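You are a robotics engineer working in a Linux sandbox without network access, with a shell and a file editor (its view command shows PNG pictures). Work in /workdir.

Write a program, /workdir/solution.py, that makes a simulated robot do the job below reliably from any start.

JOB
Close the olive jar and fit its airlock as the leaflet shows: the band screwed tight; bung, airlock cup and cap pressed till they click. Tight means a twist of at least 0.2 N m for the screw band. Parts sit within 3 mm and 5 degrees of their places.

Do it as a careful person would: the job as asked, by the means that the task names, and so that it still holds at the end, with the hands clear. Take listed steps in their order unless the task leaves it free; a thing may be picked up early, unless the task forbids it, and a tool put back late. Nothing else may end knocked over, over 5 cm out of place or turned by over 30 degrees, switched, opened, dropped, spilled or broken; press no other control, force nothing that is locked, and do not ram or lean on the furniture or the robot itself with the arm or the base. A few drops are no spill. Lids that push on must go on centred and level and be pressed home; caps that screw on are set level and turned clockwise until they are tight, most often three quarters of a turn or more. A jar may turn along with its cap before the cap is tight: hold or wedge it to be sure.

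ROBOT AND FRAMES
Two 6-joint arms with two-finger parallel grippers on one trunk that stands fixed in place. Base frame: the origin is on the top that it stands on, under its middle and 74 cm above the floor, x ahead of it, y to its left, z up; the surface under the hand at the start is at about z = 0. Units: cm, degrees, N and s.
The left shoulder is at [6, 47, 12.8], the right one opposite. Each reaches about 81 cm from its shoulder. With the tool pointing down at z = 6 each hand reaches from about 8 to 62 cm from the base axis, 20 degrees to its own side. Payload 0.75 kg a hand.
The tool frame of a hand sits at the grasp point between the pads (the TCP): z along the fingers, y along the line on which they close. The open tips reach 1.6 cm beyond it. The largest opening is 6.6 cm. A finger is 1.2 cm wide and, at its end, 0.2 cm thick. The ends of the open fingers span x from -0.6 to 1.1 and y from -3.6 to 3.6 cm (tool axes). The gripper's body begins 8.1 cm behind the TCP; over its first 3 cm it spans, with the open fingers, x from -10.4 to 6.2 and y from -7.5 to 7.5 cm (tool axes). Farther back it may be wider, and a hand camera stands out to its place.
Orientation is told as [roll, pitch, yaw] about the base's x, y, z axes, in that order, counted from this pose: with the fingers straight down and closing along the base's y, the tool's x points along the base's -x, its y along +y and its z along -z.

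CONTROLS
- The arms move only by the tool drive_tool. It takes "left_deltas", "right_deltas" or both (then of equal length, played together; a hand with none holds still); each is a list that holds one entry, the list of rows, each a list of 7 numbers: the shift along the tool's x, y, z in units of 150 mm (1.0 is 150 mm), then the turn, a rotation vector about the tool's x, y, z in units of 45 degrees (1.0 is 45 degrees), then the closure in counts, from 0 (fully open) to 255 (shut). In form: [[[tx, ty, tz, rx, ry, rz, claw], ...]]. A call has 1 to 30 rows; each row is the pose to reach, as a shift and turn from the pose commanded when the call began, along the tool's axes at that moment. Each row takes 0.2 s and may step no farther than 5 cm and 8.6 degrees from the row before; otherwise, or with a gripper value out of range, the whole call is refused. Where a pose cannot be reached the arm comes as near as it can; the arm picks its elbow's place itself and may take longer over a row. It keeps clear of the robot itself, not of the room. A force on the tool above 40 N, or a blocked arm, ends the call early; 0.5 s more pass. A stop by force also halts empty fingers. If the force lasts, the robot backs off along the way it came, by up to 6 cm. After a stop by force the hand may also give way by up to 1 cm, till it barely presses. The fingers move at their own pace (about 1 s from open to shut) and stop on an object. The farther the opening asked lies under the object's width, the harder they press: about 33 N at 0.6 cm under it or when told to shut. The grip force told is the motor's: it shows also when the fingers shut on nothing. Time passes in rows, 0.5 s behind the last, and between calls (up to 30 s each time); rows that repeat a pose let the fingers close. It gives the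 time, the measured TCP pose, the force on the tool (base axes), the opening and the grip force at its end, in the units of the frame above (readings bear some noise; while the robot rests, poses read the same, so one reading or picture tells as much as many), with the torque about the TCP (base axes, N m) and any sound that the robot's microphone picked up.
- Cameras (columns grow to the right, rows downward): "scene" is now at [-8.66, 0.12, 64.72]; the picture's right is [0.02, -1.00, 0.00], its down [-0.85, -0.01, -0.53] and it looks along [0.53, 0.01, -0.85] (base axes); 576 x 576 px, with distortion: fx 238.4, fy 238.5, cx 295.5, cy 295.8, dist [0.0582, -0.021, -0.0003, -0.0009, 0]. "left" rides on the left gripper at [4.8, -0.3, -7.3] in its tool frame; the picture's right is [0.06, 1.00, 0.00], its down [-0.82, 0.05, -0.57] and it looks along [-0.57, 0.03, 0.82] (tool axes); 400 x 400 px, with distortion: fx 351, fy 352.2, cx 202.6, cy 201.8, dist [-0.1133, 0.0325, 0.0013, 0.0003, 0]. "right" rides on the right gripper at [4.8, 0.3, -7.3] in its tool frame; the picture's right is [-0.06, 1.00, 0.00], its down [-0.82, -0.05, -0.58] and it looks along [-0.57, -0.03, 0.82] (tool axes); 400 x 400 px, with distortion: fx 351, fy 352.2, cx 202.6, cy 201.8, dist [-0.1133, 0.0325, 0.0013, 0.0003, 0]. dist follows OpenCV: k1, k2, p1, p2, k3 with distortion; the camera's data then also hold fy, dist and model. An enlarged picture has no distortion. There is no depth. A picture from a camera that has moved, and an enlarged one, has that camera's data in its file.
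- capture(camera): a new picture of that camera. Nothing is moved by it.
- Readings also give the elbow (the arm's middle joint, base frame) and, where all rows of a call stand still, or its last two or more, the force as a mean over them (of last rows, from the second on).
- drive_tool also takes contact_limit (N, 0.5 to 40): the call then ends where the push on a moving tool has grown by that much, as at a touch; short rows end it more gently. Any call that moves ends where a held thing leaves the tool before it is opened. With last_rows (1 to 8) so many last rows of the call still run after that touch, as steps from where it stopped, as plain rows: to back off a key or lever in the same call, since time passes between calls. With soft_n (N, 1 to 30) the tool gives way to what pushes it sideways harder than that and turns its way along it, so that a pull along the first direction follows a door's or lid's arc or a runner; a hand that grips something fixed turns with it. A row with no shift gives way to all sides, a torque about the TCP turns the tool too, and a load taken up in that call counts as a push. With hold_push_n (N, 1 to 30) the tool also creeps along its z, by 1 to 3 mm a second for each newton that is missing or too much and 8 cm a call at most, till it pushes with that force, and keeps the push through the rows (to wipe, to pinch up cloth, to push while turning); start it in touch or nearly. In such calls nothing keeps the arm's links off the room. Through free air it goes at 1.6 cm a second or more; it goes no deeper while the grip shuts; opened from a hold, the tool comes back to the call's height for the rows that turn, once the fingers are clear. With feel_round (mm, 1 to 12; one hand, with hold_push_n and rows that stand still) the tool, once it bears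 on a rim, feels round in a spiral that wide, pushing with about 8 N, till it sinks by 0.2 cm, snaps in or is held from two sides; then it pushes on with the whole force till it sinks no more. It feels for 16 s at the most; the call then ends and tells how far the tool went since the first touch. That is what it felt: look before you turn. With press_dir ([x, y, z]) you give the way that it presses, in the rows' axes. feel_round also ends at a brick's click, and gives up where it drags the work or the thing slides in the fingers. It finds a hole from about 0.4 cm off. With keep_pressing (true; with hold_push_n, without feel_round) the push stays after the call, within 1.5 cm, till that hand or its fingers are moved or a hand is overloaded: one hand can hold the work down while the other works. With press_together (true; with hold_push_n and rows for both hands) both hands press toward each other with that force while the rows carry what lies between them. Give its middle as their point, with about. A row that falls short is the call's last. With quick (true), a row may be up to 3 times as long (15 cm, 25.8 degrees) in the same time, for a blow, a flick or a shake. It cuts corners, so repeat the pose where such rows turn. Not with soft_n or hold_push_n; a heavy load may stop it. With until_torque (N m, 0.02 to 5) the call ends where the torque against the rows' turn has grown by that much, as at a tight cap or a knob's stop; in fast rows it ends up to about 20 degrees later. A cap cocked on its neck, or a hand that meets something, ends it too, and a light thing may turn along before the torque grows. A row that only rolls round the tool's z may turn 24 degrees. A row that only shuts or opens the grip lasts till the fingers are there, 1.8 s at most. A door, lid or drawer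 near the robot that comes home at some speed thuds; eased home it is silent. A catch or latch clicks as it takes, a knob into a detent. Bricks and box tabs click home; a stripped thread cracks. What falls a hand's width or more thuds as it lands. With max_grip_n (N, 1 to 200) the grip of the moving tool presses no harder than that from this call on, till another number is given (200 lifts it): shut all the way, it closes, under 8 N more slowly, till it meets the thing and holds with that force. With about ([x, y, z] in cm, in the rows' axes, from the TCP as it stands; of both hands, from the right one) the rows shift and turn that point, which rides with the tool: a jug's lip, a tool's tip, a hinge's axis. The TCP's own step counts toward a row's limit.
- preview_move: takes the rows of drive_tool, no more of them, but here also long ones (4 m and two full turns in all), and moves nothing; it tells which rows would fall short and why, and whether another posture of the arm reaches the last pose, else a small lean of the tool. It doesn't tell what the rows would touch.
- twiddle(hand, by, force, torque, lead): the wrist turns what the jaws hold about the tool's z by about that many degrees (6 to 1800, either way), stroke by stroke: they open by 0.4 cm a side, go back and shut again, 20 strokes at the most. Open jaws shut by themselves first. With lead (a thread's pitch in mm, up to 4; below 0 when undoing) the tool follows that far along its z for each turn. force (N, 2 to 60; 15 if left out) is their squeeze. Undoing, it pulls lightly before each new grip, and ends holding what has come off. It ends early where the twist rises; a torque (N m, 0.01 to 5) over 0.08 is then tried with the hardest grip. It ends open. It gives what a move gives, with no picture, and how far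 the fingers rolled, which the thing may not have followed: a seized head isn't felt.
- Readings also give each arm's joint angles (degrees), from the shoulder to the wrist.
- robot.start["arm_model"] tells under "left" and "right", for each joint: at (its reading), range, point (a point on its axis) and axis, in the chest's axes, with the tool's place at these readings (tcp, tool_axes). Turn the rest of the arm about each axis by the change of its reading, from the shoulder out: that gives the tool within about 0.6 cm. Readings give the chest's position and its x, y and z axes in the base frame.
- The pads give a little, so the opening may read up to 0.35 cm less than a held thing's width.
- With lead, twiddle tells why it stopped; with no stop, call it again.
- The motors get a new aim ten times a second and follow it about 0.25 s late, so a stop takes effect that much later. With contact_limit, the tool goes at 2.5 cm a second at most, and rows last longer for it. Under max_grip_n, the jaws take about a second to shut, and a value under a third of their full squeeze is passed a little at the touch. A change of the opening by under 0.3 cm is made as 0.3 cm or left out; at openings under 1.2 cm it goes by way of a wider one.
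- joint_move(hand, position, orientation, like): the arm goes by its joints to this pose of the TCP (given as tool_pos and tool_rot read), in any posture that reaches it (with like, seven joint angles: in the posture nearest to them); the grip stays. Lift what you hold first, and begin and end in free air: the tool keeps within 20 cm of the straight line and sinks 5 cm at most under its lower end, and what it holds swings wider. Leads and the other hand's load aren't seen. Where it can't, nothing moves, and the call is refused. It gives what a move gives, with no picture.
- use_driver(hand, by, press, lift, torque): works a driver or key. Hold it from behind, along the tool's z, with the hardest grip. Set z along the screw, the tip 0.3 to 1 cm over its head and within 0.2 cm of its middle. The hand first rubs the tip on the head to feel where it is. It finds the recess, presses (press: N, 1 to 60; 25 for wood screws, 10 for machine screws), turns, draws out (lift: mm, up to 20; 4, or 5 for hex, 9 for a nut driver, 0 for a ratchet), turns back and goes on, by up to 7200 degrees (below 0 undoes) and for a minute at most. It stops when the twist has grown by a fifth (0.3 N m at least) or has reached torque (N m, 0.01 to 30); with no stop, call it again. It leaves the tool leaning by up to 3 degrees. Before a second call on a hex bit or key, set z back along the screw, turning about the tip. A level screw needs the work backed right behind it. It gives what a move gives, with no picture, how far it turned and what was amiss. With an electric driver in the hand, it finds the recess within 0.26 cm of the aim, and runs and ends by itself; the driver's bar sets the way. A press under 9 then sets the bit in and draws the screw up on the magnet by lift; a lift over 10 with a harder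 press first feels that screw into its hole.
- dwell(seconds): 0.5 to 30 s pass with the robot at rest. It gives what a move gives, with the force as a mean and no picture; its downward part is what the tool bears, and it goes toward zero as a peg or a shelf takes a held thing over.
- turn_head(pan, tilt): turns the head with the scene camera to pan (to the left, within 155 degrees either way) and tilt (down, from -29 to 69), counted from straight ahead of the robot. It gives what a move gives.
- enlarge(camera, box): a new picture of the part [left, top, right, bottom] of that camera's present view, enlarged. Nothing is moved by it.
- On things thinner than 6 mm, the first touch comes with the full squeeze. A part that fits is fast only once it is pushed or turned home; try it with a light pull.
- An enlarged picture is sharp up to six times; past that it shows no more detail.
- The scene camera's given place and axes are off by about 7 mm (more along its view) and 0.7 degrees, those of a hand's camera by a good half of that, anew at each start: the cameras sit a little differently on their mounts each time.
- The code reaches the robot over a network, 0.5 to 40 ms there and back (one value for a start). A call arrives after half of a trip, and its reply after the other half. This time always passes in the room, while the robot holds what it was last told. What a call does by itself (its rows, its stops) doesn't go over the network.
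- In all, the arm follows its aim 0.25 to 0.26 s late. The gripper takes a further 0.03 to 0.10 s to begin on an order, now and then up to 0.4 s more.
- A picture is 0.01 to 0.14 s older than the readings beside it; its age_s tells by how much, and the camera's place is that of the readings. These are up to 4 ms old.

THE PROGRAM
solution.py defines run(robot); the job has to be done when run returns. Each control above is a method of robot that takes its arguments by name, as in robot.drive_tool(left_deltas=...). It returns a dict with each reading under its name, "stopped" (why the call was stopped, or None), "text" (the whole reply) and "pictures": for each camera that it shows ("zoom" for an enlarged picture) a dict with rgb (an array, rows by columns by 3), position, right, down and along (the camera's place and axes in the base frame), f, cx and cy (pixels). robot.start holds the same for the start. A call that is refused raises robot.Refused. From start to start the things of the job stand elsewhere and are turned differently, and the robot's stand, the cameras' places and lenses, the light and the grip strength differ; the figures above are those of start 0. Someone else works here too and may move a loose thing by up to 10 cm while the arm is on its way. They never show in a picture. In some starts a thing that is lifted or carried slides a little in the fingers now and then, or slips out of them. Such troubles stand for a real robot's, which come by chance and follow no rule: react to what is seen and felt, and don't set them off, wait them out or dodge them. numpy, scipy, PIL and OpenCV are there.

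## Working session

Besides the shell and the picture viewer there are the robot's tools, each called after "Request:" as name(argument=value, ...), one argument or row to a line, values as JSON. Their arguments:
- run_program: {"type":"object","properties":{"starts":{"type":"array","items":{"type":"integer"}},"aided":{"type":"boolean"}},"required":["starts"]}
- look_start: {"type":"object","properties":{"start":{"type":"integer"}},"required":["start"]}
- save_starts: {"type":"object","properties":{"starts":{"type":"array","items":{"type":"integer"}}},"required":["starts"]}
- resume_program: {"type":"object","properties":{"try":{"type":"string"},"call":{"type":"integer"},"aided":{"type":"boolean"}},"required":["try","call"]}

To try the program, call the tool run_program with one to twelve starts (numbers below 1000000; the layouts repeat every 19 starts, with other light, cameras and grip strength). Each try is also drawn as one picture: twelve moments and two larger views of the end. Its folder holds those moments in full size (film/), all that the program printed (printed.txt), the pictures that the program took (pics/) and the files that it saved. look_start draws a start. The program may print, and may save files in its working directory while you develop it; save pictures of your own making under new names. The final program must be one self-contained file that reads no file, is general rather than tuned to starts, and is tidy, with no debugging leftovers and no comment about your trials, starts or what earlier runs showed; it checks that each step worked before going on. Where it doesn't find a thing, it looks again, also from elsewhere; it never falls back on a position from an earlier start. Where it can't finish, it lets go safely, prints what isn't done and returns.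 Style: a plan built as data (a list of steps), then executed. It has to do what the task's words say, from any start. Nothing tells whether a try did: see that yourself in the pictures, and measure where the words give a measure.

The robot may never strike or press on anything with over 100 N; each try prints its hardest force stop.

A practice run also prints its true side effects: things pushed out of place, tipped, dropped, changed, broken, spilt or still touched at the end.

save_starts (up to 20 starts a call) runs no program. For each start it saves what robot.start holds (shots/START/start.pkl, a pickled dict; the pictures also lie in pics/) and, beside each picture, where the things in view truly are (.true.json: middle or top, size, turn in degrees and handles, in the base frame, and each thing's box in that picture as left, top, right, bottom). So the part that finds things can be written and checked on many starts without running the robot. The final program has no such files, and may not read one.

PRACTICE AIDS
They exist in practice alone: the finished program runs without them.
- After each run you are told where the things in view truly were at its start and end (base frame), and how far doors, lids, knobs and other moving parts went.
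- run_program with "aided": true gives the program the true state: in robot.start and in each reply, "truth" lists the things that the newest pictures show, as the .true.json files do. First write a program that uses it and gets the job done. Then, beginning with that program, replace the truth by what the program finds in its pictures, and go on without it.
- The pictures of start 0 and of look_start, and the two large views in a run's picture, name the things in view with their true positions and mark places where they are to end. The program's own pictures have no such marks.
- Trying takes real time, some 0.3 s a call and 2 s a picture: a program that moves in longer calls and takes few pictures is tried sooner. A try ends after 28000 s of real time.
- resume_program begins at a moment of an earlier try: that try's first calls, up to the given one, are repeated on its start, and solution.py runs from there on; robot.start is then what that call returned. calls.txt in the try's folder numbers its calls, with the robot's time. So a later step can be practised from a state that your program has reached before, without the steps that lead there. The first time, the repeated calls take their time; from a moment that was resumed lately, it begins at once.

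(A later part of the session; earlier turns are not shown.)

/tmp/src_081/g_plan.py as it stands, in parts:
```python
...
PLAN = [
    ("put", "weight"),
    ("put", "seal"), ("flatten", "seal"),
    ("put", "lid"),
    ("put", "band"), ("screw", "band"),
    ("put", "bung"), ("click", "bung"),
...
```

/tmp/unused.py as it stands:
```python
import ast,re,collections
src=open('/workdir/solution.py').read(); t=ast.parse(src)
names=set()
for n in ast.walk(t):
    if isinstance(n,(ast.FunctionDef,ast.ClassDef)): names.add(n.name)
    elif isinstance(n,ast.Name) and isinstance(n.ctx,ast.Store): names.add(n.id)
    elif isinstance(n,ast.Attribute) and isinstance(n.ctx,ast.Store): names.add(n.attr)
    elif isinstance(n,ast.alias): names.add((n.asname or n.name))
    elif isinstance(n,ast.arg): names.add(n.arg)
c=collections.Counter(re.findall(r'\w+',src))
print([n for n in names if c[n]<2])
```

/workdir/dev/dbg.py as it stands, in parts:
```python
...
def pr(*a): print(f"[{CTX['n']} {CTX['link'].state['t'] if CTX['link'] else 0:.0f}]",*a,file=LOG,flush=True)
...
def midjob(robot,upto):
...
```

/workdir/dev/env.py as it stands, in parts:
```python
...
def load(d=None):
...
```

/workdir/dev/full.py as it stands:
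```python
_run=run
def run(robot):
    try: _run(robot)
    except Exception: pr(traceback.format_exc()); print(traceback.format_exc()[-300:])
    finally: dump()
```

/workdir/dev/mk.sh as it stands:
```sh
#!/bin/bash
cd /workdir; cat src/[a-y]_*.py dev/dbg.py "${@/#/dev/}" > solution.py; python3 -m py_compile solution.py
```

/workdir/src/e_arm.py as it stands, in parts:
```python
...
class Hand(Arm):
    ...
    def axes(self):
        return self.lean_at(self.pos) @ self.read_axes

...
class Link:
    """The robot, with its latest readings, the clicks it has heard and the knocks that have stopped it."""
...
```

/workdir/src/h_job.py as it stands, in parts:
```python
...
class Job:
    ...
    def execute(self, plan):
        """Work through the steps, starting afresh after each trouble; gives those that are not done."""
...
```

Request:
run_program(
  starts=[511,220],
  aided=true,
)

```text
start 511: the program ran to its end; ended at 12 s after 4 calls; force stops 0; side effects: none; picture: runs/084_start511/film.png
truly, at the start (base frame, cm): olive jar middle [20.8, 10.0, 8.3], turned -83.0 degrees; stoneware weight middle [0.7, 9.9, 1.3], turned -145.0 degrees; rubber seal middle [20.4, 34.2, 0.4], turned 13.0 degrees; lid with a hole middle [44.3, 16.5, 1.1], turned -162.0 degrees; airlock float middle [27.8, -16.1, 1.7], turned 170.0 degrees; screw band middle [34.2, 12.5, 0.9], turned 12.0 degrees; rubber bung middle [42.8, 4.8, 1.3], turned 128.0 degrees; airlock cup middle [14.9, -13.7, 1.8], turned -88.0 degrees; airlock cap middle [34.5, 2.7, 0.6], turned -92.0 degrees; airlock holder middle [30.5, -6.0, 1.1], turned -90.0 degrees; leaflet middle [41.0, 52.0, 13.3], turned -104.0 degrees
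truly, at the end (base frame, cm): olive jar middle [20.8, 10.0, 8.3], turned -83.0 degrees; stoneware weight middle [0.7, 9.9, 1.3], turned -145.0 degrees; rubber seal middle [20.4, 34.2, 0.4], turned 13.0 degrees; lid with a hole middle [44.3, 16.5, 1.1], turned -162.0 degrees; airlock float middle [27.8, -16.1, 1.7], turned 170.0 degrees; screw band middle [34.2, 12.5, 0.9], turned 12.0 degrees; rubber bung middle [42.8, 4.8, 1.3], turned 128.0 degrees; airlock cup middle [14.9, -13.7, 1.8], turned -88.0 degrees; airlock cap middle [34.5, 2.7, 0.6], turned -92.0 degrees; leaflet middle [41.0, 52.0, 13.3], turned -104.0 degrees

start 220: the program ran to its end; ended at 7 s after 3 calls; force stops 0; side effects: none; picture: runs/084_start220/film.png
truly, at the start (base frame, cm): olive jar middle [27.9, -6.1, 8.3], turned -101.0 degrees; stoneware weight middle [14.6, -19.1, 1.3], turned -106.0 degrees; rubber seal middle [27.0, 30.2, 0.4], turned -1.0 degrees; lid with a hole middle [39.1, 15.9, 1.1], turned 92.0 degrees; airlock float middle [7.2, -20.1, 1.7], turned 162.0 degrees; screw band middle [40.0, -2.3, 0.9], turned -165.0 degrees; rubber bung middle [53.2, -34.3, 1.3], turned 44.0 degrees; airlock cup middle [48.6, -15.3, 1.8], turned -63.0 degrees; airlock cap middle [22.1, -27.8, 0.6], turned -99.0 degrees; airlock holder middle [35.5, -21.0, 1.1], turned -90.0 degrees; leaflet middle [63.7, 19.7, 13.3], turned -99.0 degrees
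truly, at the end (base frame, cm): olive jar middle [27.9, -6.1, 8.3], turned -101.0 degrees; stoneware weight middle [14.6, -19.1, 1.3], turned -106.0 degrees; rubber seal middle [27.0, 30.2, 0.4], turned -1.0 degrees; lid with a hole middle [39.1, 15.9, 1.1], turned 92.0 degrees; airlock float middle [7.2, -20.1, 1.7], turned 162.0 degrees; screw band middle [40.0, -2.3, 0.9], turned -165.0 degrees; rubber bung middle [53.2, -34.3, 1.3], turned 44.0 degrees; airlock cup middle [48.6, -15.3, 1.8], turned -63.0 degrees; airlock cap middle [22.1, -27.8, 0.6], turned -99.0 degrees; airlock holder middle [35.5, -21.0, 1.1], turned -90.0 degrees
```

```bash
cd /workdir && cat runs/084_start511/log.txt runs/084_start220/log.txt | cut -c1-250
```

```text
[0 0] start [28.9  -2.76 26.54] [ 62.6  45.   11.2   0.  125.4  62.5]
[1 5] STOP stopped in row 18 (right hand): the arm was blocked; the commanded pose is now the measured one
[1 5] TEXT stops so far: 1
[1 5] TROUBLE the right arm stopped in row 18 (right hand): the arm was blocked; the commanded pose is now the measured one
[1 5] after [ 41.23 -12.29  30.73] [4.7, -4.6, 3.3] [ 44.4  44.    3.4   0.6 126.1  41.3]
[2 6] TEXT stops so far: 1
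[2 6] folded [ 36.35 -17.02  30.78] [2.8, -2.3, 3.3] [ 44.4  14.6  55.2   0.7 106.8  41.1] 14, 0.02]
right_grip_width: 6.59
right_grasp_force: 0.1
right_joint angles: [44.4, 14.6, 0.0, 55.2, 0.7, 106.8, 41.1]
right_elbow: [15.48, -37.69, 40.33]
chest position: [-0.01, -0.01, 12.78]
chest axes: [[1.0, 0.0, 0.0], [0.0, 1.0, 0.0], [0.0, 0.0, 1.0]]
head pan, tilt: [11.6, 62.5]
stops so far: 1
[3 9] TEXT stops so far: 1
[3 9] parked [28.46 42.87 31.92] [-0.3, 0.2, -10.5] [ 10.1 -22.   94.4   0.3 107.8  -0.3] True
[4 12] TEXT stops so far: 1
[4 12] parked [ 28.09 -43.47  32.41] [1.7, -1.4, 10.4] [  7.5 -23.5  94.7   1.9 107.5  -2.4] True
[0 0] start [ 31.75 -36.18  31.19] [ 22.8 -12.9  87.9  -0.1 105.5  22.7]
[0 0] start [28.86  3.08 27.23] [ 62.5  40.9  17.8   0.1 122.1  62.4]
[1 2] folded [26.    8.56 27.54] [2.5, 1.5, -0.1] [ 62.5  19.3  54.6   0.2 109.1  62.3] _moment: [0.02, -0.08, -0.01]
right_grip_width: 6.6
right_grasp_force: 0.0
right_joint angles: [22.8, -12.9, 0.0, 87.9, 0.0, 105.6, 22.7]
right_elbow: [5.21, -47.3, 43.38]
chest position: [0.0, -0.02, 12.79]
chest axes: [[1.0, 0.0, 0.0], [0.0, 1.0, 0.0], [0.0, 0.0, 1.0]]
head pan, tilt: [-7.0, 54.1]
[2 5] parked [27.76 43.38 32.22] [-1.6, -0.2, -10.1] [  8.  -23.4  94.9   1.7 108.3  -1.6] True
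[3 6] parked [ 28.26 -42.81  31.98] [0.0, 0.0, 10.0] [ 10.6 -22.4  94.6   0.  107.8   0.6] True
```

View /workdir/runs/081_start503/film.png

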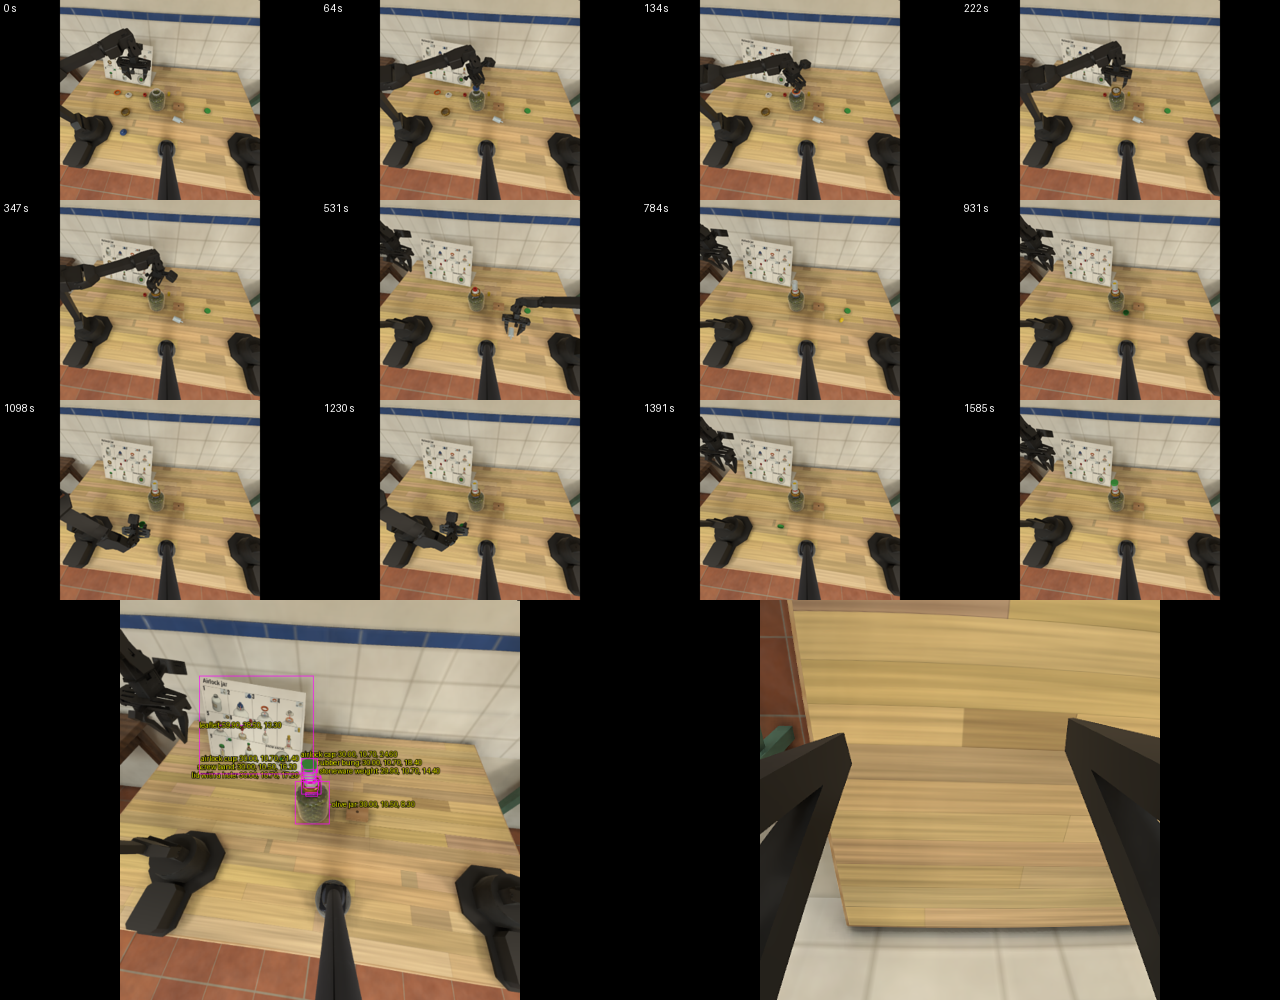

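```bash
cd /workdir && dev/mk.sh full.py
```

```text
(no output)
```

Request:
run_program(
  starts=[503,505,511,150],
  aided=true,
)

```text
start 503: the program ran to its end; ended at 844 s after 462 calls; force stops 0; side effects: none; picture: runs/085_start503/film.png
truly, at the start (base frame, cm): olive jar middle [30.5, 10.1, 8.3], turned 67.0 degrees; stoneware weight middle [7.1, 28.3, 1.3], turned -146.0 degrees; rubber seal middle [37.9, 44.1, 0.4], turned 174.0 degrees; lid with a hole middle [36.5, 34.3, 1.1], turned -101.0 degrees; airlock float middle [41.1, 2.3, 1.7], turned 166.0 degrees; screw band middle [21.4, 31.7, 0.9], turned -154.0 degrees; rubber bung middle [37.7, 21.2, 1.3], turned -176.0 degrees; airlock cup middle [19.3, -6.1, 1.8], turned 166.0 degrees; airlock cap middle [30.0, -27.2, 0.6], turned -10.0 degrees; airlock holder middle [30.5, -6.0, 1.1], turned -90.0 degrees; leaflet middle [59.9, 38.5, 13.3], turned -97.0 degrees
truly, at the end (base frame, cm): olive jar middle [29.9, 10.5, 8.3], turned 59.0 degrees; stoneware weight middle [29.8, 10.7, 14.4], turned -154.0 degrees; lid with a hole middle [29.8, 10.5, 17.2], turned -144.0 degrees; airlock float middle [29.8, 10.5, 22.1], turned 171.0 degrees; screw band middle [29.9, 10.5, 16.2], turned -11.0 degrees; rubber bung middle [29.8, 10.5, 18.4], turned -169.0 degrees; airlock cup middle [29.8, 10.5, 21.4], turned -66.0 degrees; airlock cap middle [29.8, 10.5, 24.6], turned 58.0 degrees; leaflet middle [59.9, 38.5, 13.3], turned -97.0 degrees
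done

start 505: the program ran to its end; ended at 904 s after 508 calls; force stops 0; side effects: none; picture: runs/085_start505/film.png
truly, at the start (base frame, cm): olive jar middle [27.9, -6.1, 8.3], turned -101.0 degrees; stoneware weight middle [14.6, -19.1, 1.3], turned -106.0 degrees; rubber seal middle [27.0, 30.2, 0.4], turned -1.0 degrees; lid with a hole middle [39.1, 15.8, 1.1], turned 92.0 degrees; airlock float middle [7.2, -20.1, 1.7], turned 162.0 degrees; screw band middle [40.0, -2.3, 0.9], turned -165.0 degrees; rubber bung middle [53.2, -34.3, 1.3], turned 44.0 degrees; airlock cup middle [48.6, -15.4, 1.8], turned -63.0 degrees; airlock cap middle [22.1, -27.8, 0.6], turned -99.0 degrees; airlock holder middle [35.5, -21.0, 1.1], turned -90.0 degrees; leaflet middle [63.7, 19.7, 13.3], turned -99.0 degrees
truly, at the end (base frame, cm): olive jar middle [27.9, -6.7, 8.3], turned -107.0 degrees; stoneware weight middle [27.8, -6.8, 14.4], turned -125.0 degrees; rubber seal middle [27.9, -6.7, 16.3], turned -17.0 degrees; lid with a hole middle [27.8, -6.6, 17.2], turned 63.0 degrees; screw band middle [27.9, -6.7, 16.2], turned 37.0 degrees; rubber bung middle [27.8, -6.6, 18.4], turned 87.0 degrees; airlock cup middle [27.8, -6.6, 21.4], turned -139.0 degrees; airlock cap middle [27.8, -6.6, 24.6], turned -91.0 degrees; airlock holder middle [35.5, -21.0, 1.1], turned -90.0 degrees
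done

start 511: the program ran to its end; ended at 900 s after 486 calls; force stops 0; side effects: none; picture: runs/085_start511/film.png
truly, at the start (base frame, cm): olive jar middle [20.8, 10.0, 8.3], turned -83.0 degrees; stoneware weight middle [0.7, 9.9, 1.3], turned -145.0 degrees; rubber seal middle [20.4, 34.2, 0.4], turned 13.0 degrees; lid with a hole middle [44.3, 16.5, 1.1], turned -162.0 degrees; airlock float middle [27.8, -16.1, 1.7], turned 170.0 degrees; screw band middle [34.2, 12.5, 0.9], turned 12.0 degrees; rubber bung middle [42.8, 4.8, 1.3], turned 128.0 degrees; airlock cup middle [14.9, -13.7, 1.8], turned -88.0 degrees; airlock cap middle [34.5, 2.7, 0.6], turned -92.0 degrees; airlock holder middle [30.5, -6.0, 1.1], turned -90.0 degrees; leaflet middle [41.0, 52.0, 13.3], turned -104.0 degrees
truly, at the end (base frame, cm): olive jar middle [20.7, 10.0, 8.3], turned -83.0 degrees; rubber seal middle [20.7, 10.1, 16.3], turned -122.0 degrees; lid with a hole middle [20.8, 10.0, 17.2], turned 76.0 degrees; screw band middle [20.7, 10.0, 16.2], turned 78.0 degrees; rubber bung middle [20.8, 10.0, 18.4], turned 109.0 degrees; airlock cup middle [20.8, 10.0, 21.4], turned -106.0 degrees; airlock cap middle [20.8, 10.0, 24.6], turned 9.0 degrees; leaflet middle [41.0, 52.0, 13.3], turned -104.0 degrees
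put band: the band is not where it was expected
done

start 150: the program ran to its end; ended at 890 s after 478 calls; force stops 0; side effects: none; picture: runs/085_start150/film.png
truly, at the start (base frame, cm): olive jar middle [20.8, 10.0, 8.3], turned -83.0 degrees; stoneware weight middle [0.7, 9.9, 1.3], turned -145.0 degrees; rubber seal middle [20.4, 34.2, 0.4], turned 13.0 degrees; lid with a hole middle [44.3, 16.4, 1.1], turned -162.0 degrees; airlock float middle [27.7, -16.1, 1.7], turned 170.0 degrees; screw band middle [34.2, 12.5, 0.9], turned 12.0 degrees; rubber bung middle [42.8, 4.8, 1.3], turned 128.0 degrees; airlock cup middle [14.9, -13.7, 1.8], turned -88.0 degrees; airlock cap middle [34.5, 2.6, 0.6], turned -92.0 degrees; airlock holder middle [30.5, -6.0, 1.1], turned -90.0 degrees; leaflet middle [41.0, 52.0, 13.3], turned -104.0 degrees
truly, at the end (base frame, cm): olive jar middle [20.7, 10.0, 8.3], turned -85.0 degrees; rubber seal middle [20.6, 10.0, 16.3], turned -130.0 degrees; lid with a hole middle [20.5, 10.0, 17.2], turned 77.0 degrees; screw band middle [20.7, 10.0, 16.2], turned 139.0 degrees; rubber bung middle [20.5, 10.0, 18.4], turned -134.0 degrees; airlock cup middle [20.5, 10.0, 21.4], turned -100.0 degrees; airlock cap middle [20.5, 10.0, 24.6], turned -14.0 degrees; leaflet middle [41.0, 52.0, 13.3], turned -104.0 degrees
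put bung: the bung does not go into its place
done
```

```bash
cd /workdir; awk '$2>840 && $2<1480' runs/081_start503/calls.txt | awk '{printf "%s:%s:%s ", $1,$2,substr($4,1,3)} END{print ""}' | fold -w 220; ls runs/081_start503/pics | wc -l; ls runs/081_start503/pics | grep png | tail -130 | tr '\n' ' '; cat dev/mont.py
```

```text
440:841.2:dri 441:841.2:enl 442:845.9:dri 443:845.9:enl 444:848.9:dri 445:850.9:dri 446:850.9:enl 447:853.5:dri 448:853.5:enl 449:856.6:dri 450:856.6:enl 451:858.0:dri 452:858.9:dri 453:860.0:dri 454:862.0:dri 455:862.0:
enl 456:864.6:dri 457:864.6:enl 458:873.1:dri 459:877.0:dri 460:877.1:enl 461:879.3:dri 462:879.4:enl 463:881.3:dri 464:881.4:enl 465:882.7:dri 466:885.2:dri 467:886.5:dri 468:886.6:enl 469:890.2:dri 470:892.5:dri 471:89
4.5:dri 472:895.6:dri 473:897.1:dri 474:901.1:dri 475:908.3:dri 476:909.4:dri 477:909.4:enl 478:912.3:dri 479:912.3:enl 480:915.1:dri 481:915.2:enl 482:916.3:dri 483:918.8:dri 484:920.1:dri 485:920.2:enl 486:924.3:dri 48
7:925.4:dri 488:926.1:dri 489:926.8:dri 490:930.6:dri 491:930.6:cap 492:930.7:enl 493:930.7:enl 494:930.8:enl 495:949.2:dri 496:949.9:dri 497:950.0:enl 498:956.8:dri 499:956.9:enl 500:959.2:dri 501:959.2:enl 502:961.2:dr
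i 503:961.2:enl 504:962.4:dri 505:965.1:dri 506:966.5:dri 507:966.5:enl 508:974.1:dri 509:977.0:dri 510:979.4:dri 511:980.6:dri 512:981.8:dri 513:983.2:dri 514:984.8:dri 515:985.9:dri 516:987.4:dri 517:991.0:dri 518:991.
0:cap 519:991.1:enl 520:991.1:enl 521:991.2:enl 522:1002.1:dri 523:1002.1:enl 524:1011.4:dri 525:1011.4:enl 526:1013.5:dri 527:1013.5:enl 528:1014.9:dri 529:1017.4:dri 530:1018.7:dri 531:1018.7:enl 532:1025.6:dri 533:102
6.9:dri 534:1029.2:dri 535:1030.6:dri 536:1031.5:dri 537:1032.9:dri 538:1034.2:dri 539:1035.5:dri 540:1036.7:dri 541:1038.0:dri 542:1039.6:dri 543:1043.1:dri 544:1043.2:cap 545:1043.2:enl 546:1043.3:enl 547:1043.3:enl 54
8:1079.9:dri 549:1080.6:dri 550:1080.6:enl 551:1084.2:dri 552:1084.2:enl 553:1086.1:dri 554:1088.6:dri 555:1090.0:dri 556:1090.0:enl 557:1096.8:dri 558:1098.1:dri 559:1100.3:dri 560:1101.6:dri 561:1102.9:dri 562:1104.0:d
ri 563:1105.5:dri 564:1109.3:dri 565:1109.3:cap 566:1109.4:enl 567:1109.4:enl 568:1109.5:enl 569:1119.3:dri 570:1119.3:enl 571:1126.0:dri 572:1126.0:enl 573:1128.2:dri 574:1128.2:enl 575:1130.2:dri 576:1130.2:enl 577:113
2.4:dri 578:1132.4:enl 579:1134.3:dri 580:1134.4:enl 581:1135.7:dri 582:1138.2:dri 583:1139.5:dri 584:1139.5:enl 585:1146.5:dri 586:1147.6:dri 587:1149.9:dri 588:1151.0:dri 589:1152.6:dri 590:1154.1:dri 591:1155.2:dri 59
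2:1156.7:dri 593:1160.3:dri 594:1160.3:cap 595:1160.4:enl 596:1160.4:enl 597:1160.5:enl 598:1167.9:cap 599:1168.0:enl 600:1168.1:enl 601:1168.1:enl 602:1204.7:dri 603:1205.4:dri 604:1205.4:enl 605:1208.9:dri 606:1208.9:e
nl 607:1210.8:dri 608:1213.3:dri 609:1214.7:dri 610:1214.7:enl 611:1221.5:dri 612:1222.8:dri 613:1225.0:dri 614:1226.1:dri 615:1227.4:dri 616:1228.7:dri 617:1230.2:dri 618:1234.0:dri 619:1234.0:cap 620:1234.1:enl 621:123
4.2:enl 622:1234.2:enl 623:1244.0:dri 624:1244.0:enl 625:1250.5:dri 626:1250.5:enl 627:1252.8:dri 628:1252.8:enl 629:1254.1:dri 630:1256.8:dri 631:1258.2:dri 632:1258.2:enl 633:1265.1:dri 634:1266.2:dri 635:1268.6:dri 63
6:1269.7:dri 637:1271.3:dri 638:1272.7:dri 639:1273.8:dri 640:1275.4:dri 641:1278.9:dri 642:1279.0:cap 643:1279.0:enl 644:1279.1:enl 645:1279.1:enl 646:1315.7:dri 647:1316.6:dri 648:1316.6:enl 649:1320.1:dri 650:1320.1:e
nl 651:1322.0:dri 652:1322.0:enl 653:1323.7:dri 654:1326.2:dri 655:1327.5:dri 656:1327.6:enl 657:1334.3:dri 658:1335.7:dri 659:1337.9:dri 660:1339.2:dri 661:1340.3:dri 662:1341.5:dri 663:1343.0:dri 664:1346.8:dri 665:134
6.8:cap 666:1346.8:enl 667:1346.9:enl 668:1346.9:enl 669:1356.6:dri 670:1356.7:enl 671:1363.0:dri 672:1363.0:enl 673:1365.3:dri 674:1365.3:enl 675:1366.7:dri 676:1369.0:dri 677:1370.3:dri 678:1370.3:enl 679:1377.2:dri 68
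0:1378.4:dri 681:1380.7:dri 682:1381.8:dri 683:1383.4:dri 684:1384.9:dri 685:1386.2:dri 686:1387.7:dri 687:1391.3:dri 688:1391.3:cap 689:1391.4:enl 690:1391.4:enl 691:1391.5:enl 692:1428.0:dri 693:1428.7:dri 694:1428.8:e
nl 695:1432.2:dri 696:1432.2:enl 697:1434.1:dri 698:1436.6:dri 699:1437.9:dri 700:1438.0:enl 701:1446.5:dri 702:1447.9:dri 703:1450.1:dri 704:1451.3:dri 705:1452.5:dri 706:1453.8:dri 707:1455.3:dri 708:1459.1:dri 709:145
9.1:cap 710:1459.2:enl 711:1459.3:enl 712:1459.3:enl 713:1464.6:cap 714:1464.6:enl 715:1464.7:enl 716:1464.8:enl 717:1474.5:dri 718:1474.5:enl 
476
452_zoom.png 458_scene.png 459_zoom.png 460_zoom.png 461_zoom.png 463_zoom.png 465_zoom.png 467_zoom.png 471_zoom.png 481_zoom.png 483_zoom.png 485_zoom.png 489_zoom.png 491_zoom.png 494_zoom.png 496_zoom.png 498_zoom.png 503_zoom.png 505_zoom.png 509_zoom.png 511_zoom.png 513_zoom.png 517_zoom.png 526_zoom.png 528_zoom.png 530_zoom.png 535_zoom.png 541_scene.png 542_zoom.png 543_zoom.png 544_zoom.png 547_zoom.png 549_zoom.png 551_zoom.png 553_zoom.png 557_zoom.png 569_scene.png 570_zoom.png 571_zoom.png 572_zoom.png 574_zoom.png 576_zoom.png 578_zoom.png 582_zoom.png 595_scene.png 596_zoom.png 597_zoom.png 598_zoom.png 601_zoom.png 603_zoom.png 607_zoom.png 617_scene.png 618_zoom.png 619_zoom.png 620_zoom.png 622_zoom.png 624_zoom.png 626_zoom.png 628_zoom.png 630_zoom.png 632_zoom.png 636_zoom.png 646_scene.png 647_zoom.png 648_zoom.png 649_zoom.png 650_scene.png 651_zoom.png 652_zoom.png 653_zoom.png 656_zoom.png 658_zoom.png 662_zoom.png 672_scene.png 673_zoom.png 674_zoom.png 675_zoom.png 677_zoom.png 679_zoom.png 681_zoom.png 685_zoom.png 695_scene.png 696_zoom.png 697_zoom.png 698_zoom.png 701_zoom.png 703_zoom.png 705_zoom.png 709_zoom.png 719_scene.png 720_zoom.png 721_zoom.png 722_zoom.png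 724_zoom.png 726_zoom.png 728_zoom.png 732_zoom.png 742_scene.png 743_zoom.png 744_zoom.png 745_zoom.png 748_zoom.png 750_zoom.png 754_zoom.png 763_scene.png 764_zoom.png 765_zoom.png 766_zoom.png 767_scene.png 768_zoom.png 769_zoom.png 770_zoom.png 772_zoom.png 774_zoom.png 776_zoom.png 780_zoom.png 790_scene.png 791_zoom.png 792_zoom.png 793_zoom.png 795_zoom.png 797_zoom.png 801_zoom.png 803_zoom.png 806_zoom.png 812_zoom.png 815_zoom.png 817_zoom.png 822_zoom.png 829_zoom.png import cv2,numpy as np
def mont(ims,cols,size=None,path='/workdir/m1.png',labels=None,rgb=True):
    out=[]
    for i,im in enumerate(ims):
        im=np.ascontiguousarray(im[...,::-1] if rgb else im).astype(np.uint8)
        if size: im=cv2.resize(im,(size,size),interpolation=cv2.INTER_AREA if size<im.shape[0] else cv2.INTER_CUBIC)
        if labels: cv2.putText(im,str(labels[i]),(4,16),0,0.5,(0,0,0),3); cv2.putText(im,str(labels[i]),(4,16),0,0.5,(255,255,255),1)
        out.append(im)
    while len(out)%cols: out.append(np.zeros_like(out[0]))
    cv2.imwrite(path,np.vstack([np.hstack(out[i:i+cols]) for i in range(0,len(out),cols)]))
```

```bash
cd /workdir && cat > dev/x_cap.py <<'E'

_call2=Link.call
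def call2(self,name,**a):
    r=_call2(self,name,**a)
    for t in r.get('truth',[]) if name in('capture','enlarge') else []:
        if t['name']=='airlock cap' and CTX.get('cap')!=(c:=(t['centre'],t['tilt'])): CTX['cap']=c; pr('   CAP',c,t['yaw'])
    return r
Link.call=call2
_sd=Job.set_down
def sd(self,hand,part,spot,axes):
    pr('SETDOWN',hand.side,'spot',spot.pos,'slant',round(spot.slant),'tool z',axes[:,2],'load axis',hand.load.axis,'load pos',hand.load.pos); _sd(self,hand,part,spot,axes)
Job.set_down=sd
@experiment
def run(robot):
    job=midjob(robot,'cap')
    pr(job.execute(PLAN[PLAN.index(('put','cap')):]))
E
dev/mk.sh x_cap.py
```

```text
(no output)
```

Request:
resume_program(
  try="081_start503",
  call=490,
  aided=true,
)

```text
start 503: the program ran to its end; ended at 1238 s after 156 calls; force stops 0; side effects: none; picture: runs/086_start503/film.png
truly, at the start (base frame, cm): olive jar middle [30.5, 10.1, 8.3], turned 67.0 degrees; stoneware weight middle [7.1, 28.3, 1.3], turned -146.0 degrees; rubber seal middle [37.9, 44.1, 0.4], turned 174.0 degrees; lid with a hole middle [36.5, 34.3, 1.1], turned -101.0 degrees; airlock float middle [41.1, 2.3, 1.7], turned 166.0 degrees; screw band middle [21.4, 31.7, 0.9], turned -154.0 degrees; rubber bung middle [37.7, 21.2, 1.3], turned -176.0 degrees; airlock cup middle [19.3, -6.1, 1.8], turned 166.0 degrees; airlock cap middle [30.0, -27.2, 0.6], turned -10.0 degrees; airlock holder middle [30.5, -6.0, 1.1], turned -90.0 degrees; leaflet middle [59.9, 38.5, 13.3], turned -97.0 degrees
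truly, at the end (base frame, cm): olive jar middle [30.0, 10.5, 8.3], turned 62.0 degrees; stoneware weight middle [29.9, 10.7, 14.4], turned -150.0 degrees; lid with a hole middle [30.0, 10.7, 17.2], turned 159.0 degrees; screw band middle [30.0, 10.5, 16.2], turned -13.0 degrees; rubber bung middle [30.0, 10.7, 18.4], turned -170.0 degrees; airlock cup middle [30.0, 10.7, 21.4], turned -132.0 degrees; airlock cap middle [30.0, 10.7, 24.6], turned 66.0 degrees; leaflet middle [59.9, 38.5, 13.3], turned -97.0 degrees
put cap: no grasp can seat the cap
```

```bash
cd /workdir && grep -v "fit#" runs/086_start503/log.txt | grep -v TRUE | cut -c1-230 | head -90
```

```text
[1 931]    CAP ([24.5, 2.7, 0.6], 180) -92.0
[4 931] SURVEY jar[29.52 10.07]s0:0.83 cap[24.06  2.47]s0:0.98 fix 156
[8 939] start_afresh 0
[12 939] SURVEY jar[29.71 10.19]s0:0.84 cap[24.06  2.47]s0:0.97 fix 156
[12 939] put cap
[12 939] relay
[12 939] take left cap
[15 960] relay
[15 960] take left cap
[25 977]    CAP ([24.3, 3.4, 3.5], 178) -92.0
[25 977] SETDOWN left spot [11.4  18.    1.54] slant 95 tool z [ 0.77  0.   -0.64] load axis [-0.61 -0.02  0.79] load pos [ 0.31 -0.01  1.  ]
[25 977] set_down left cap
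[30 993] STOP stopped in row 4 (left hand): the force on the tool changed by as much as was asked; the commanded pose now lies on the row's line, as far along as the tool got
[31 995] STOP stopped in row 5 (left hand): the force on the tool changed by as much as was asked; the commanded pose now lies on the row's line, as far along as the tool got
[35 1001]    CAP ([12.3, 17.3, 2.1], 90) 89.0
[38 1001] SURVEY jar[29.7  10.19]s0:0.83 cap[12.03 16.88]s90:0.86 fix 156
[38 1001] relay
[38 1001] take left cap
[51 1052]    CAP ([12.3, 18.1, 6.4], 87) 92.0
[51 1052] SETDOWN left spot [11.95 18.   -0.42] slant 5 tool z [ 0.71  0.   -0.71] load axis [-0.77  0.01 -0.64] load pos [ 0.48 -0.    1.51]
[51 1052] set_down left cap
[55 1064] STOP stopped in row 6 (left hand): the force on the tool changed by as much as was asked; the commanded pose now lies on the row's line, as far along as the tool got
[59 1071]    CAP ([12.6, 17.3, 0.6], 180) -137.0
[62 1071] SURVEY jar[29.65 10.17]s0:0.83 cap[12.42 16.88]s0:0.98 fix 156
[62 1071] take left cap
[64 1082] relay
[64 1082] take left cap
[74 1099]    CAP ([12.4, 17.8, 4.4], 177) -134.0
[74 1099] SETDOWN left spot [11.4  18.    1.78] slant 95 tool z [ 0.77  0.   -0.64] load axis [-0.59 -0.04  0.81] load pos [0.16 0.02 0.99]
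[74 1099] set_down left cap
[79 1112] STOP stopped in row 7 (left hand): the force on the tool changed by as much as was asked; the commanded pose now lies on the row's line, as far along as the tool got
[80 1114] STOP stopped in row 5 (left hand): the force on the tool changed by as much as was asked; the commanded pose now lies on the row's line, as far along as the tool got
[87 1120] SURVEY jar[29.66 10.18]s0:0.84 cap[14.21 17.26]s0:0.98 fix 156
[87 1120] take left cap
[89 1131] relay
[89 1131] take left cap
[99 1149]    CAP ([14.3, 18.3, 4.7], 178) -23.0
[99 1149] SETDOWN left spot [11.4  18.    1.45] slant 95 tool z [ 0.77  0.   -0.64] load axis [-0.61 -0.02  0.79] load pos [0.25 0.04 1.06]
[99 1149] set_down left cap
[104 1162] STOP stopped in row 5 (left hand): the force on the tool changed by as much as was asked; the commanded pose now lies on the row's line, as far along as the tool got
[105 1165] STOP stopped in row 13 (left hand): the force on the tool changed by as much as was asked; the commanded pose now lies on the row's line, as far along as the tool got
[109 1171]    CAP ([9.2, 17.5, 0.6], 0) 37.0
[112 1171] SURVEY jar[29.65 10.18]s0:0.85 cap[ 9.08 17.11]s0:0.96 fix 156
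[112 1171] TROUBLE no grasp can seat the cap
[112 1171] start_afresh 0
[116 1171] SURVEY jar[29.69 10.18]s0:0.83 cap[ 9.08 17.11]s0:0.96 fix 156
[116 1171] put cap
[116 1171] take left cap
[124 1195]    CAP ([9.2, 18.1, 4.5], 1) 38.0
[124 1195] approach left cap
[126 1200]    CAP ([26.2, 10.1, 33.9], 1) 67.0
[126 1200] align left cap
[129 1204]    CAP ([30.1, 10.5, 27.2], 1) 66.0
[133 1211]    CAP ([30.0, 10.6, 26.9], 1) 66.0
[134 1214] bear 2.35 3.0 went [ 0.06 -0.06 -2.35] F [2.7, -2.8, 15.5]
[135 1214]    CAP ([30.0, 10.6, 24.7], 0) 66.0
[135 1214] GAUGE cap held [ 0.   -0.02  0.16] slant 1.0 sup 0.96 w 4.19
[138 1217] in_place cap
[138 1217] come_over cap
[140 1219]    CAP ([30.0, 10.7, 24.7], 0) 66.0
[140 1219] GAUGE cap free [-0.01  0.02  0.23] slant 1.0 sup 0.95 w 5.15
[140 1219] click cap
[140 1219] come_over cap
[141 1222] press left 2.5 8.0
[145 1228] TEXT heard: snap
[145 1228] bear 1.85 8.0 went [-0.02 -0.06 -1.68] F [5.5, -9.0, 22.9]
[152 1238] []
```

```bash
cd /workdir && cat src/[a-y]_*.py > solution.py && wc solution.py && awk 'length>120' solution.py | head; python3 /tmp/unused.py; grep -n -i -E 'debug|truth|aided|start [0-9]|trial|open\(|imwrite|\.save\(' solution.py | head -20; python3 -c "import ast;ast.parse(open('solution.py').read())"; ls src
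```

```text
  1975  12503 101443 solution.py
['run']
a_head.py
b_parts.py
c_vision.py
d_chart.py
e_arm.py
f_room.py
g_plan.py
h_job.py
```

```bash
cd /workdir && cat src/a_head.py src/g_plan.py
```

```text
"""Close the olive jar and fit its airlock, in the order of the leaflet.

Every part is a surface of revolution.  Its pose is found by fitting the edges of its model to a
picture.  The hand's camera sees the held part and its seat at once, so the errors of the arm's
readings drop out of the alignment.  Units: cm, degrees, N.
"""
from contextlib import suppress
from copy import copy
from dataclasses import dataclass, field, replace
from functools import partial
from itertools import chain, product

import cv2
import numpy as np
from scipy.ndimage import map_coordinates
from scipy.spatial.transform import Rotation

UP = np.array([0.0, 0.0, 1.0])


# ---------------------------------------------------------------- geometry

def unit(v):
    v = np.asarray(v, float)
    return v / np.maximum(np.linalg.norm(v, axis=-1, keepdims=True), 1e-12)


def turn(vector):
    """Rotation matrix of a rotation vector in degrees."""
    return Rotation.from_rotvec(np.radians(vector)).as_matrix()


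def turn_vector(matrix):
    return np.degrees(Rotation.from_matrix(matrix).as_rotvec())


def angle(a, b):
    return float(np.degrees(np.arctan2(np.linalg.norm(np.cross(a, b)), np.dot(a, b))))


def swing(a, b):
    """Smallest rotation vector that takes direction a to direction b."""
    return unit(np.cross(a, b)) * angle(a, b)


def heading(degrees):
    return np.array([np.cos(np.radians(degrees)), np.sin(np.radians(degrees)), 0.0])


def slanted(slant, azimuth):
    """The direction so many degrees from upright, towards an azimuth."""
    return np.cos(np.radians(slant)) * UP + np.sin(np.radians(slant)) * heading(azimuth)


def bearing(v):
    return float(np.degrees(np.arctan2(v[1], v[0])))


def flat(v):
    return np.asarray(v, float) * (1, 1, 0)


def sideways(v):
    return float(np.hypot(v[0], v[1]))


def spread(points, reach):
    return np.vstack([points + step for step in np.vstack([np.eye(3), -np.eye(3)]) * reach])


def ramp(x, low, high):
    return np.clip((x - low) / (high - low), 0.0, 1.0)



# ---------------------------------------------------------------- the plan

@dataclass(frozen=True)
class Part:
    """How a part is held and where it belongs."""
    name: str
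    seat: float                 # height of its foot above the jar's when it is home
    entry: float                # the same where it first meets what lies below
    sits_on: tuple              # what the camera aims by; it goes into or over the last of them
    pinch: float                # where the pads take it, above its foot
    width: float                # how wide it is there
    force: float                # the grip
    upset: tuple                # pinch, width and grip when it has fallen over
    push: float = 0.0           # the push with which it is set in
    feel: float = 0.0           # how many mm wide the hand feels round if it catches on a rim
    short: float = 0.0          # how far above its seat the hand stops
    proud: float = 0.4          # how high it may still stand when it is let go
    play: float = 0.4           # how far off the axis it may be then; later descents are allowed more
    astray: float = 0.45        # how far off the axis it may be once it is let go
    askew: float = 8.0          # how far from upright it may be then
    release: float = 1.0        # how far the fingers open to let it go
    tips: float = 0.0           # the opening with which the finger tips press on its top
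    bore: float = 0.0           # its inner radius, if it is held by its wall
    bite: float = 0.4           # how far the finger tips pass the pinch
    past: tuple = (0.5, 3.3, 11.0)      # where in the tool's frame the camera sees the jar's top past it
    look: tuple = (1.6, 0.0)            # how far above its entry and how far back it waits for a close look
    hover: float = 0.45                 # how far above its entry it is brought into line
    pitches: tuple = (15, 20, 25, 30, 10, 5, 0)     # angles between its axis and the tool, the best first

    @property
    def top(self):
        return self.seat + SHAPES[self.name].height

    @property
    def aside(self):
        """The pinch's distance from its axis."""
        return self.bore and self.bore + self.width / 2

    def suiting(self, body):
        """The hold for the way the body lies."""
        return replace(self, **dict(zip(("pinch", "width", "force"), self.upset))) if body.upset else self

    def gape(self, body):
        """How far the fingers open to take the body: only a little where it lies down in something."""
        sunk = not body.loose and body.at(self.pinch)[2] < self.entry
        return min(self.width + (self.release if sunk else 2.2), FULL_OPENING)

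    def pose(self, body, axes, clear=0.0):
        """The TCP's pose for holding the body, raised by clear."""
        pinch = body.at(self.pinch) + self.aside * axes[:, 1]
        return pinch - (FINGER_TIP - self.bite) * axes[:, 2] + clear * UP, axes


PARTS = {part.name: part for part in (
    Part("weight", 13.08, 16.5, ("jar",), 1.9, 1.8, 30.0, (0.45, 4.2, 8.0),
         proud=0.6, play=0.14, astray=0.24, askew=5.0, release=0.6, pitches=(5, 10, 15, 0, 20, 25)),
    Part("seal", 15.9, 16.5, ("jar",), 0.75, 0.72, 8.0, (0.22, 0.3, 15.0),
         push=6.0, proud=1.0, play=0.45, askew=12.0, release=0.8, tips=4.2, bore=1.88),
    Part("lid", 16.1, 16.7, ("seal",), 1.65, 2.58, 30.0, (0.69, 5.2, 8.0),
         push=4.0, feel=2.0, proud=0.15, play=0.3, askew=3.5),
    Part("band", 15.27, 16.9, ("seal", "lid"), 0.85, 6.0, 30.0, (0.45, 6.0, 15.0),
         feel=3.0, short=0.65, proud=0.92, play=0.3, askew=5.0, past=(-3.0, 0.0, 6.5),
         pitches=(5, 0, 10, -10, -15, -20, 15, 20, 25)),
    Part("bung", 17.1, 18.3, ("band", "lid"), 1.9, 2.8, 30.0, (1.7, 2.8, 8.0),
         feel=4.0, short=0.55, proud=0.85, askew=12.0, tips=1.7),
    Part("cup", 17.9, 19.7, ("bung",), 2.45, 3.6, 15.0, (2.6, 3.6, 8.0),
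         short=0.1, proud=1.2, play=0.7, astray=0.9, release=1.5, tips=3.15, bite=0.8,
         past=(-1.0, 4.5, 11.0), look=(0.6, 2.0), pitches=(55, 60)),
    Part("float", 20.35, 24.9, ("bung", "cup"), 3.1, 2.2, 8.0, (2.0, 2.2, 8.0),
         short=2.15, proud=2.8, play=0.13, astray=0.8, release=0.4),
    Part("cap", 23.98, 24.9, ("bung", "cup"), 0.8, 4.18, 8.0, (0.3, 4.18, 8.0),
         push=3.0, proud=0.7, tips=2.5, hover=1.25),
)}
ORDER = list(PARTS)

PLAN = [
    ("put", "weight"),
    ("put", "seal"), ("flatten", "seal"),
    ("put", "lid"),
    ("put", "band"), ("screw", "band"),
    ("put", "bung"), ("click", "bung"),
    ("put", "cup"), ("click", "cup"),
    ("put", "float"), ("centre", "float"),
    ("put", "cap"), ("click", "cap"),
]
```

```bash
cd /workdir && cat src/[a-y]_*.py | cmp - solution.py && echo "solution.py is the tidy build" && cp solution.py /tmp/final_087.py; ls runs | tail -3; grep -n "def fold" -A 16 solution.py
```

```text
solution.py is the tidy build
085_start505
085_start511
086_start503
1023:    def fold(self):
1024-        """Bend an elbow that is all but straight, or has swung through; only a move by the joints can do that."""
1025-        if self.joints[ELBOW] < JOINT_LOW[ELBOW]:
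1026-            pos, axes = self.reaching(*self.drawn_in(self.pos + 2.0 * UP, self.axes, 4.0))
1027-            angles = Rotation.from_matrix(self.lean_at(pos).T @ axes @ TOOL_DOWN).as_euler("xyz", degrees=True)
1028-            self.link.call("joint_move", hand=self.side, position=pos.tolist(), orientation=angles.tolist(),
1029-                           like=list(self.reading("joint angles")))
1030-
1031-    def grip(self, opening, force=200.0):
1032-        self.claw = float(np.clip(255.0 * (1 - opening / FULL_OPENING), 0, 255))
1033-        self.play([self.pose] * 2, max_grip_n=force)
1034-
1035-    def let_go(self, by):
1036-        self.load = None
1037-        self.grip(min(self.opening + by, FULL_OPENING))
1038-
1039-    # -- looking
```

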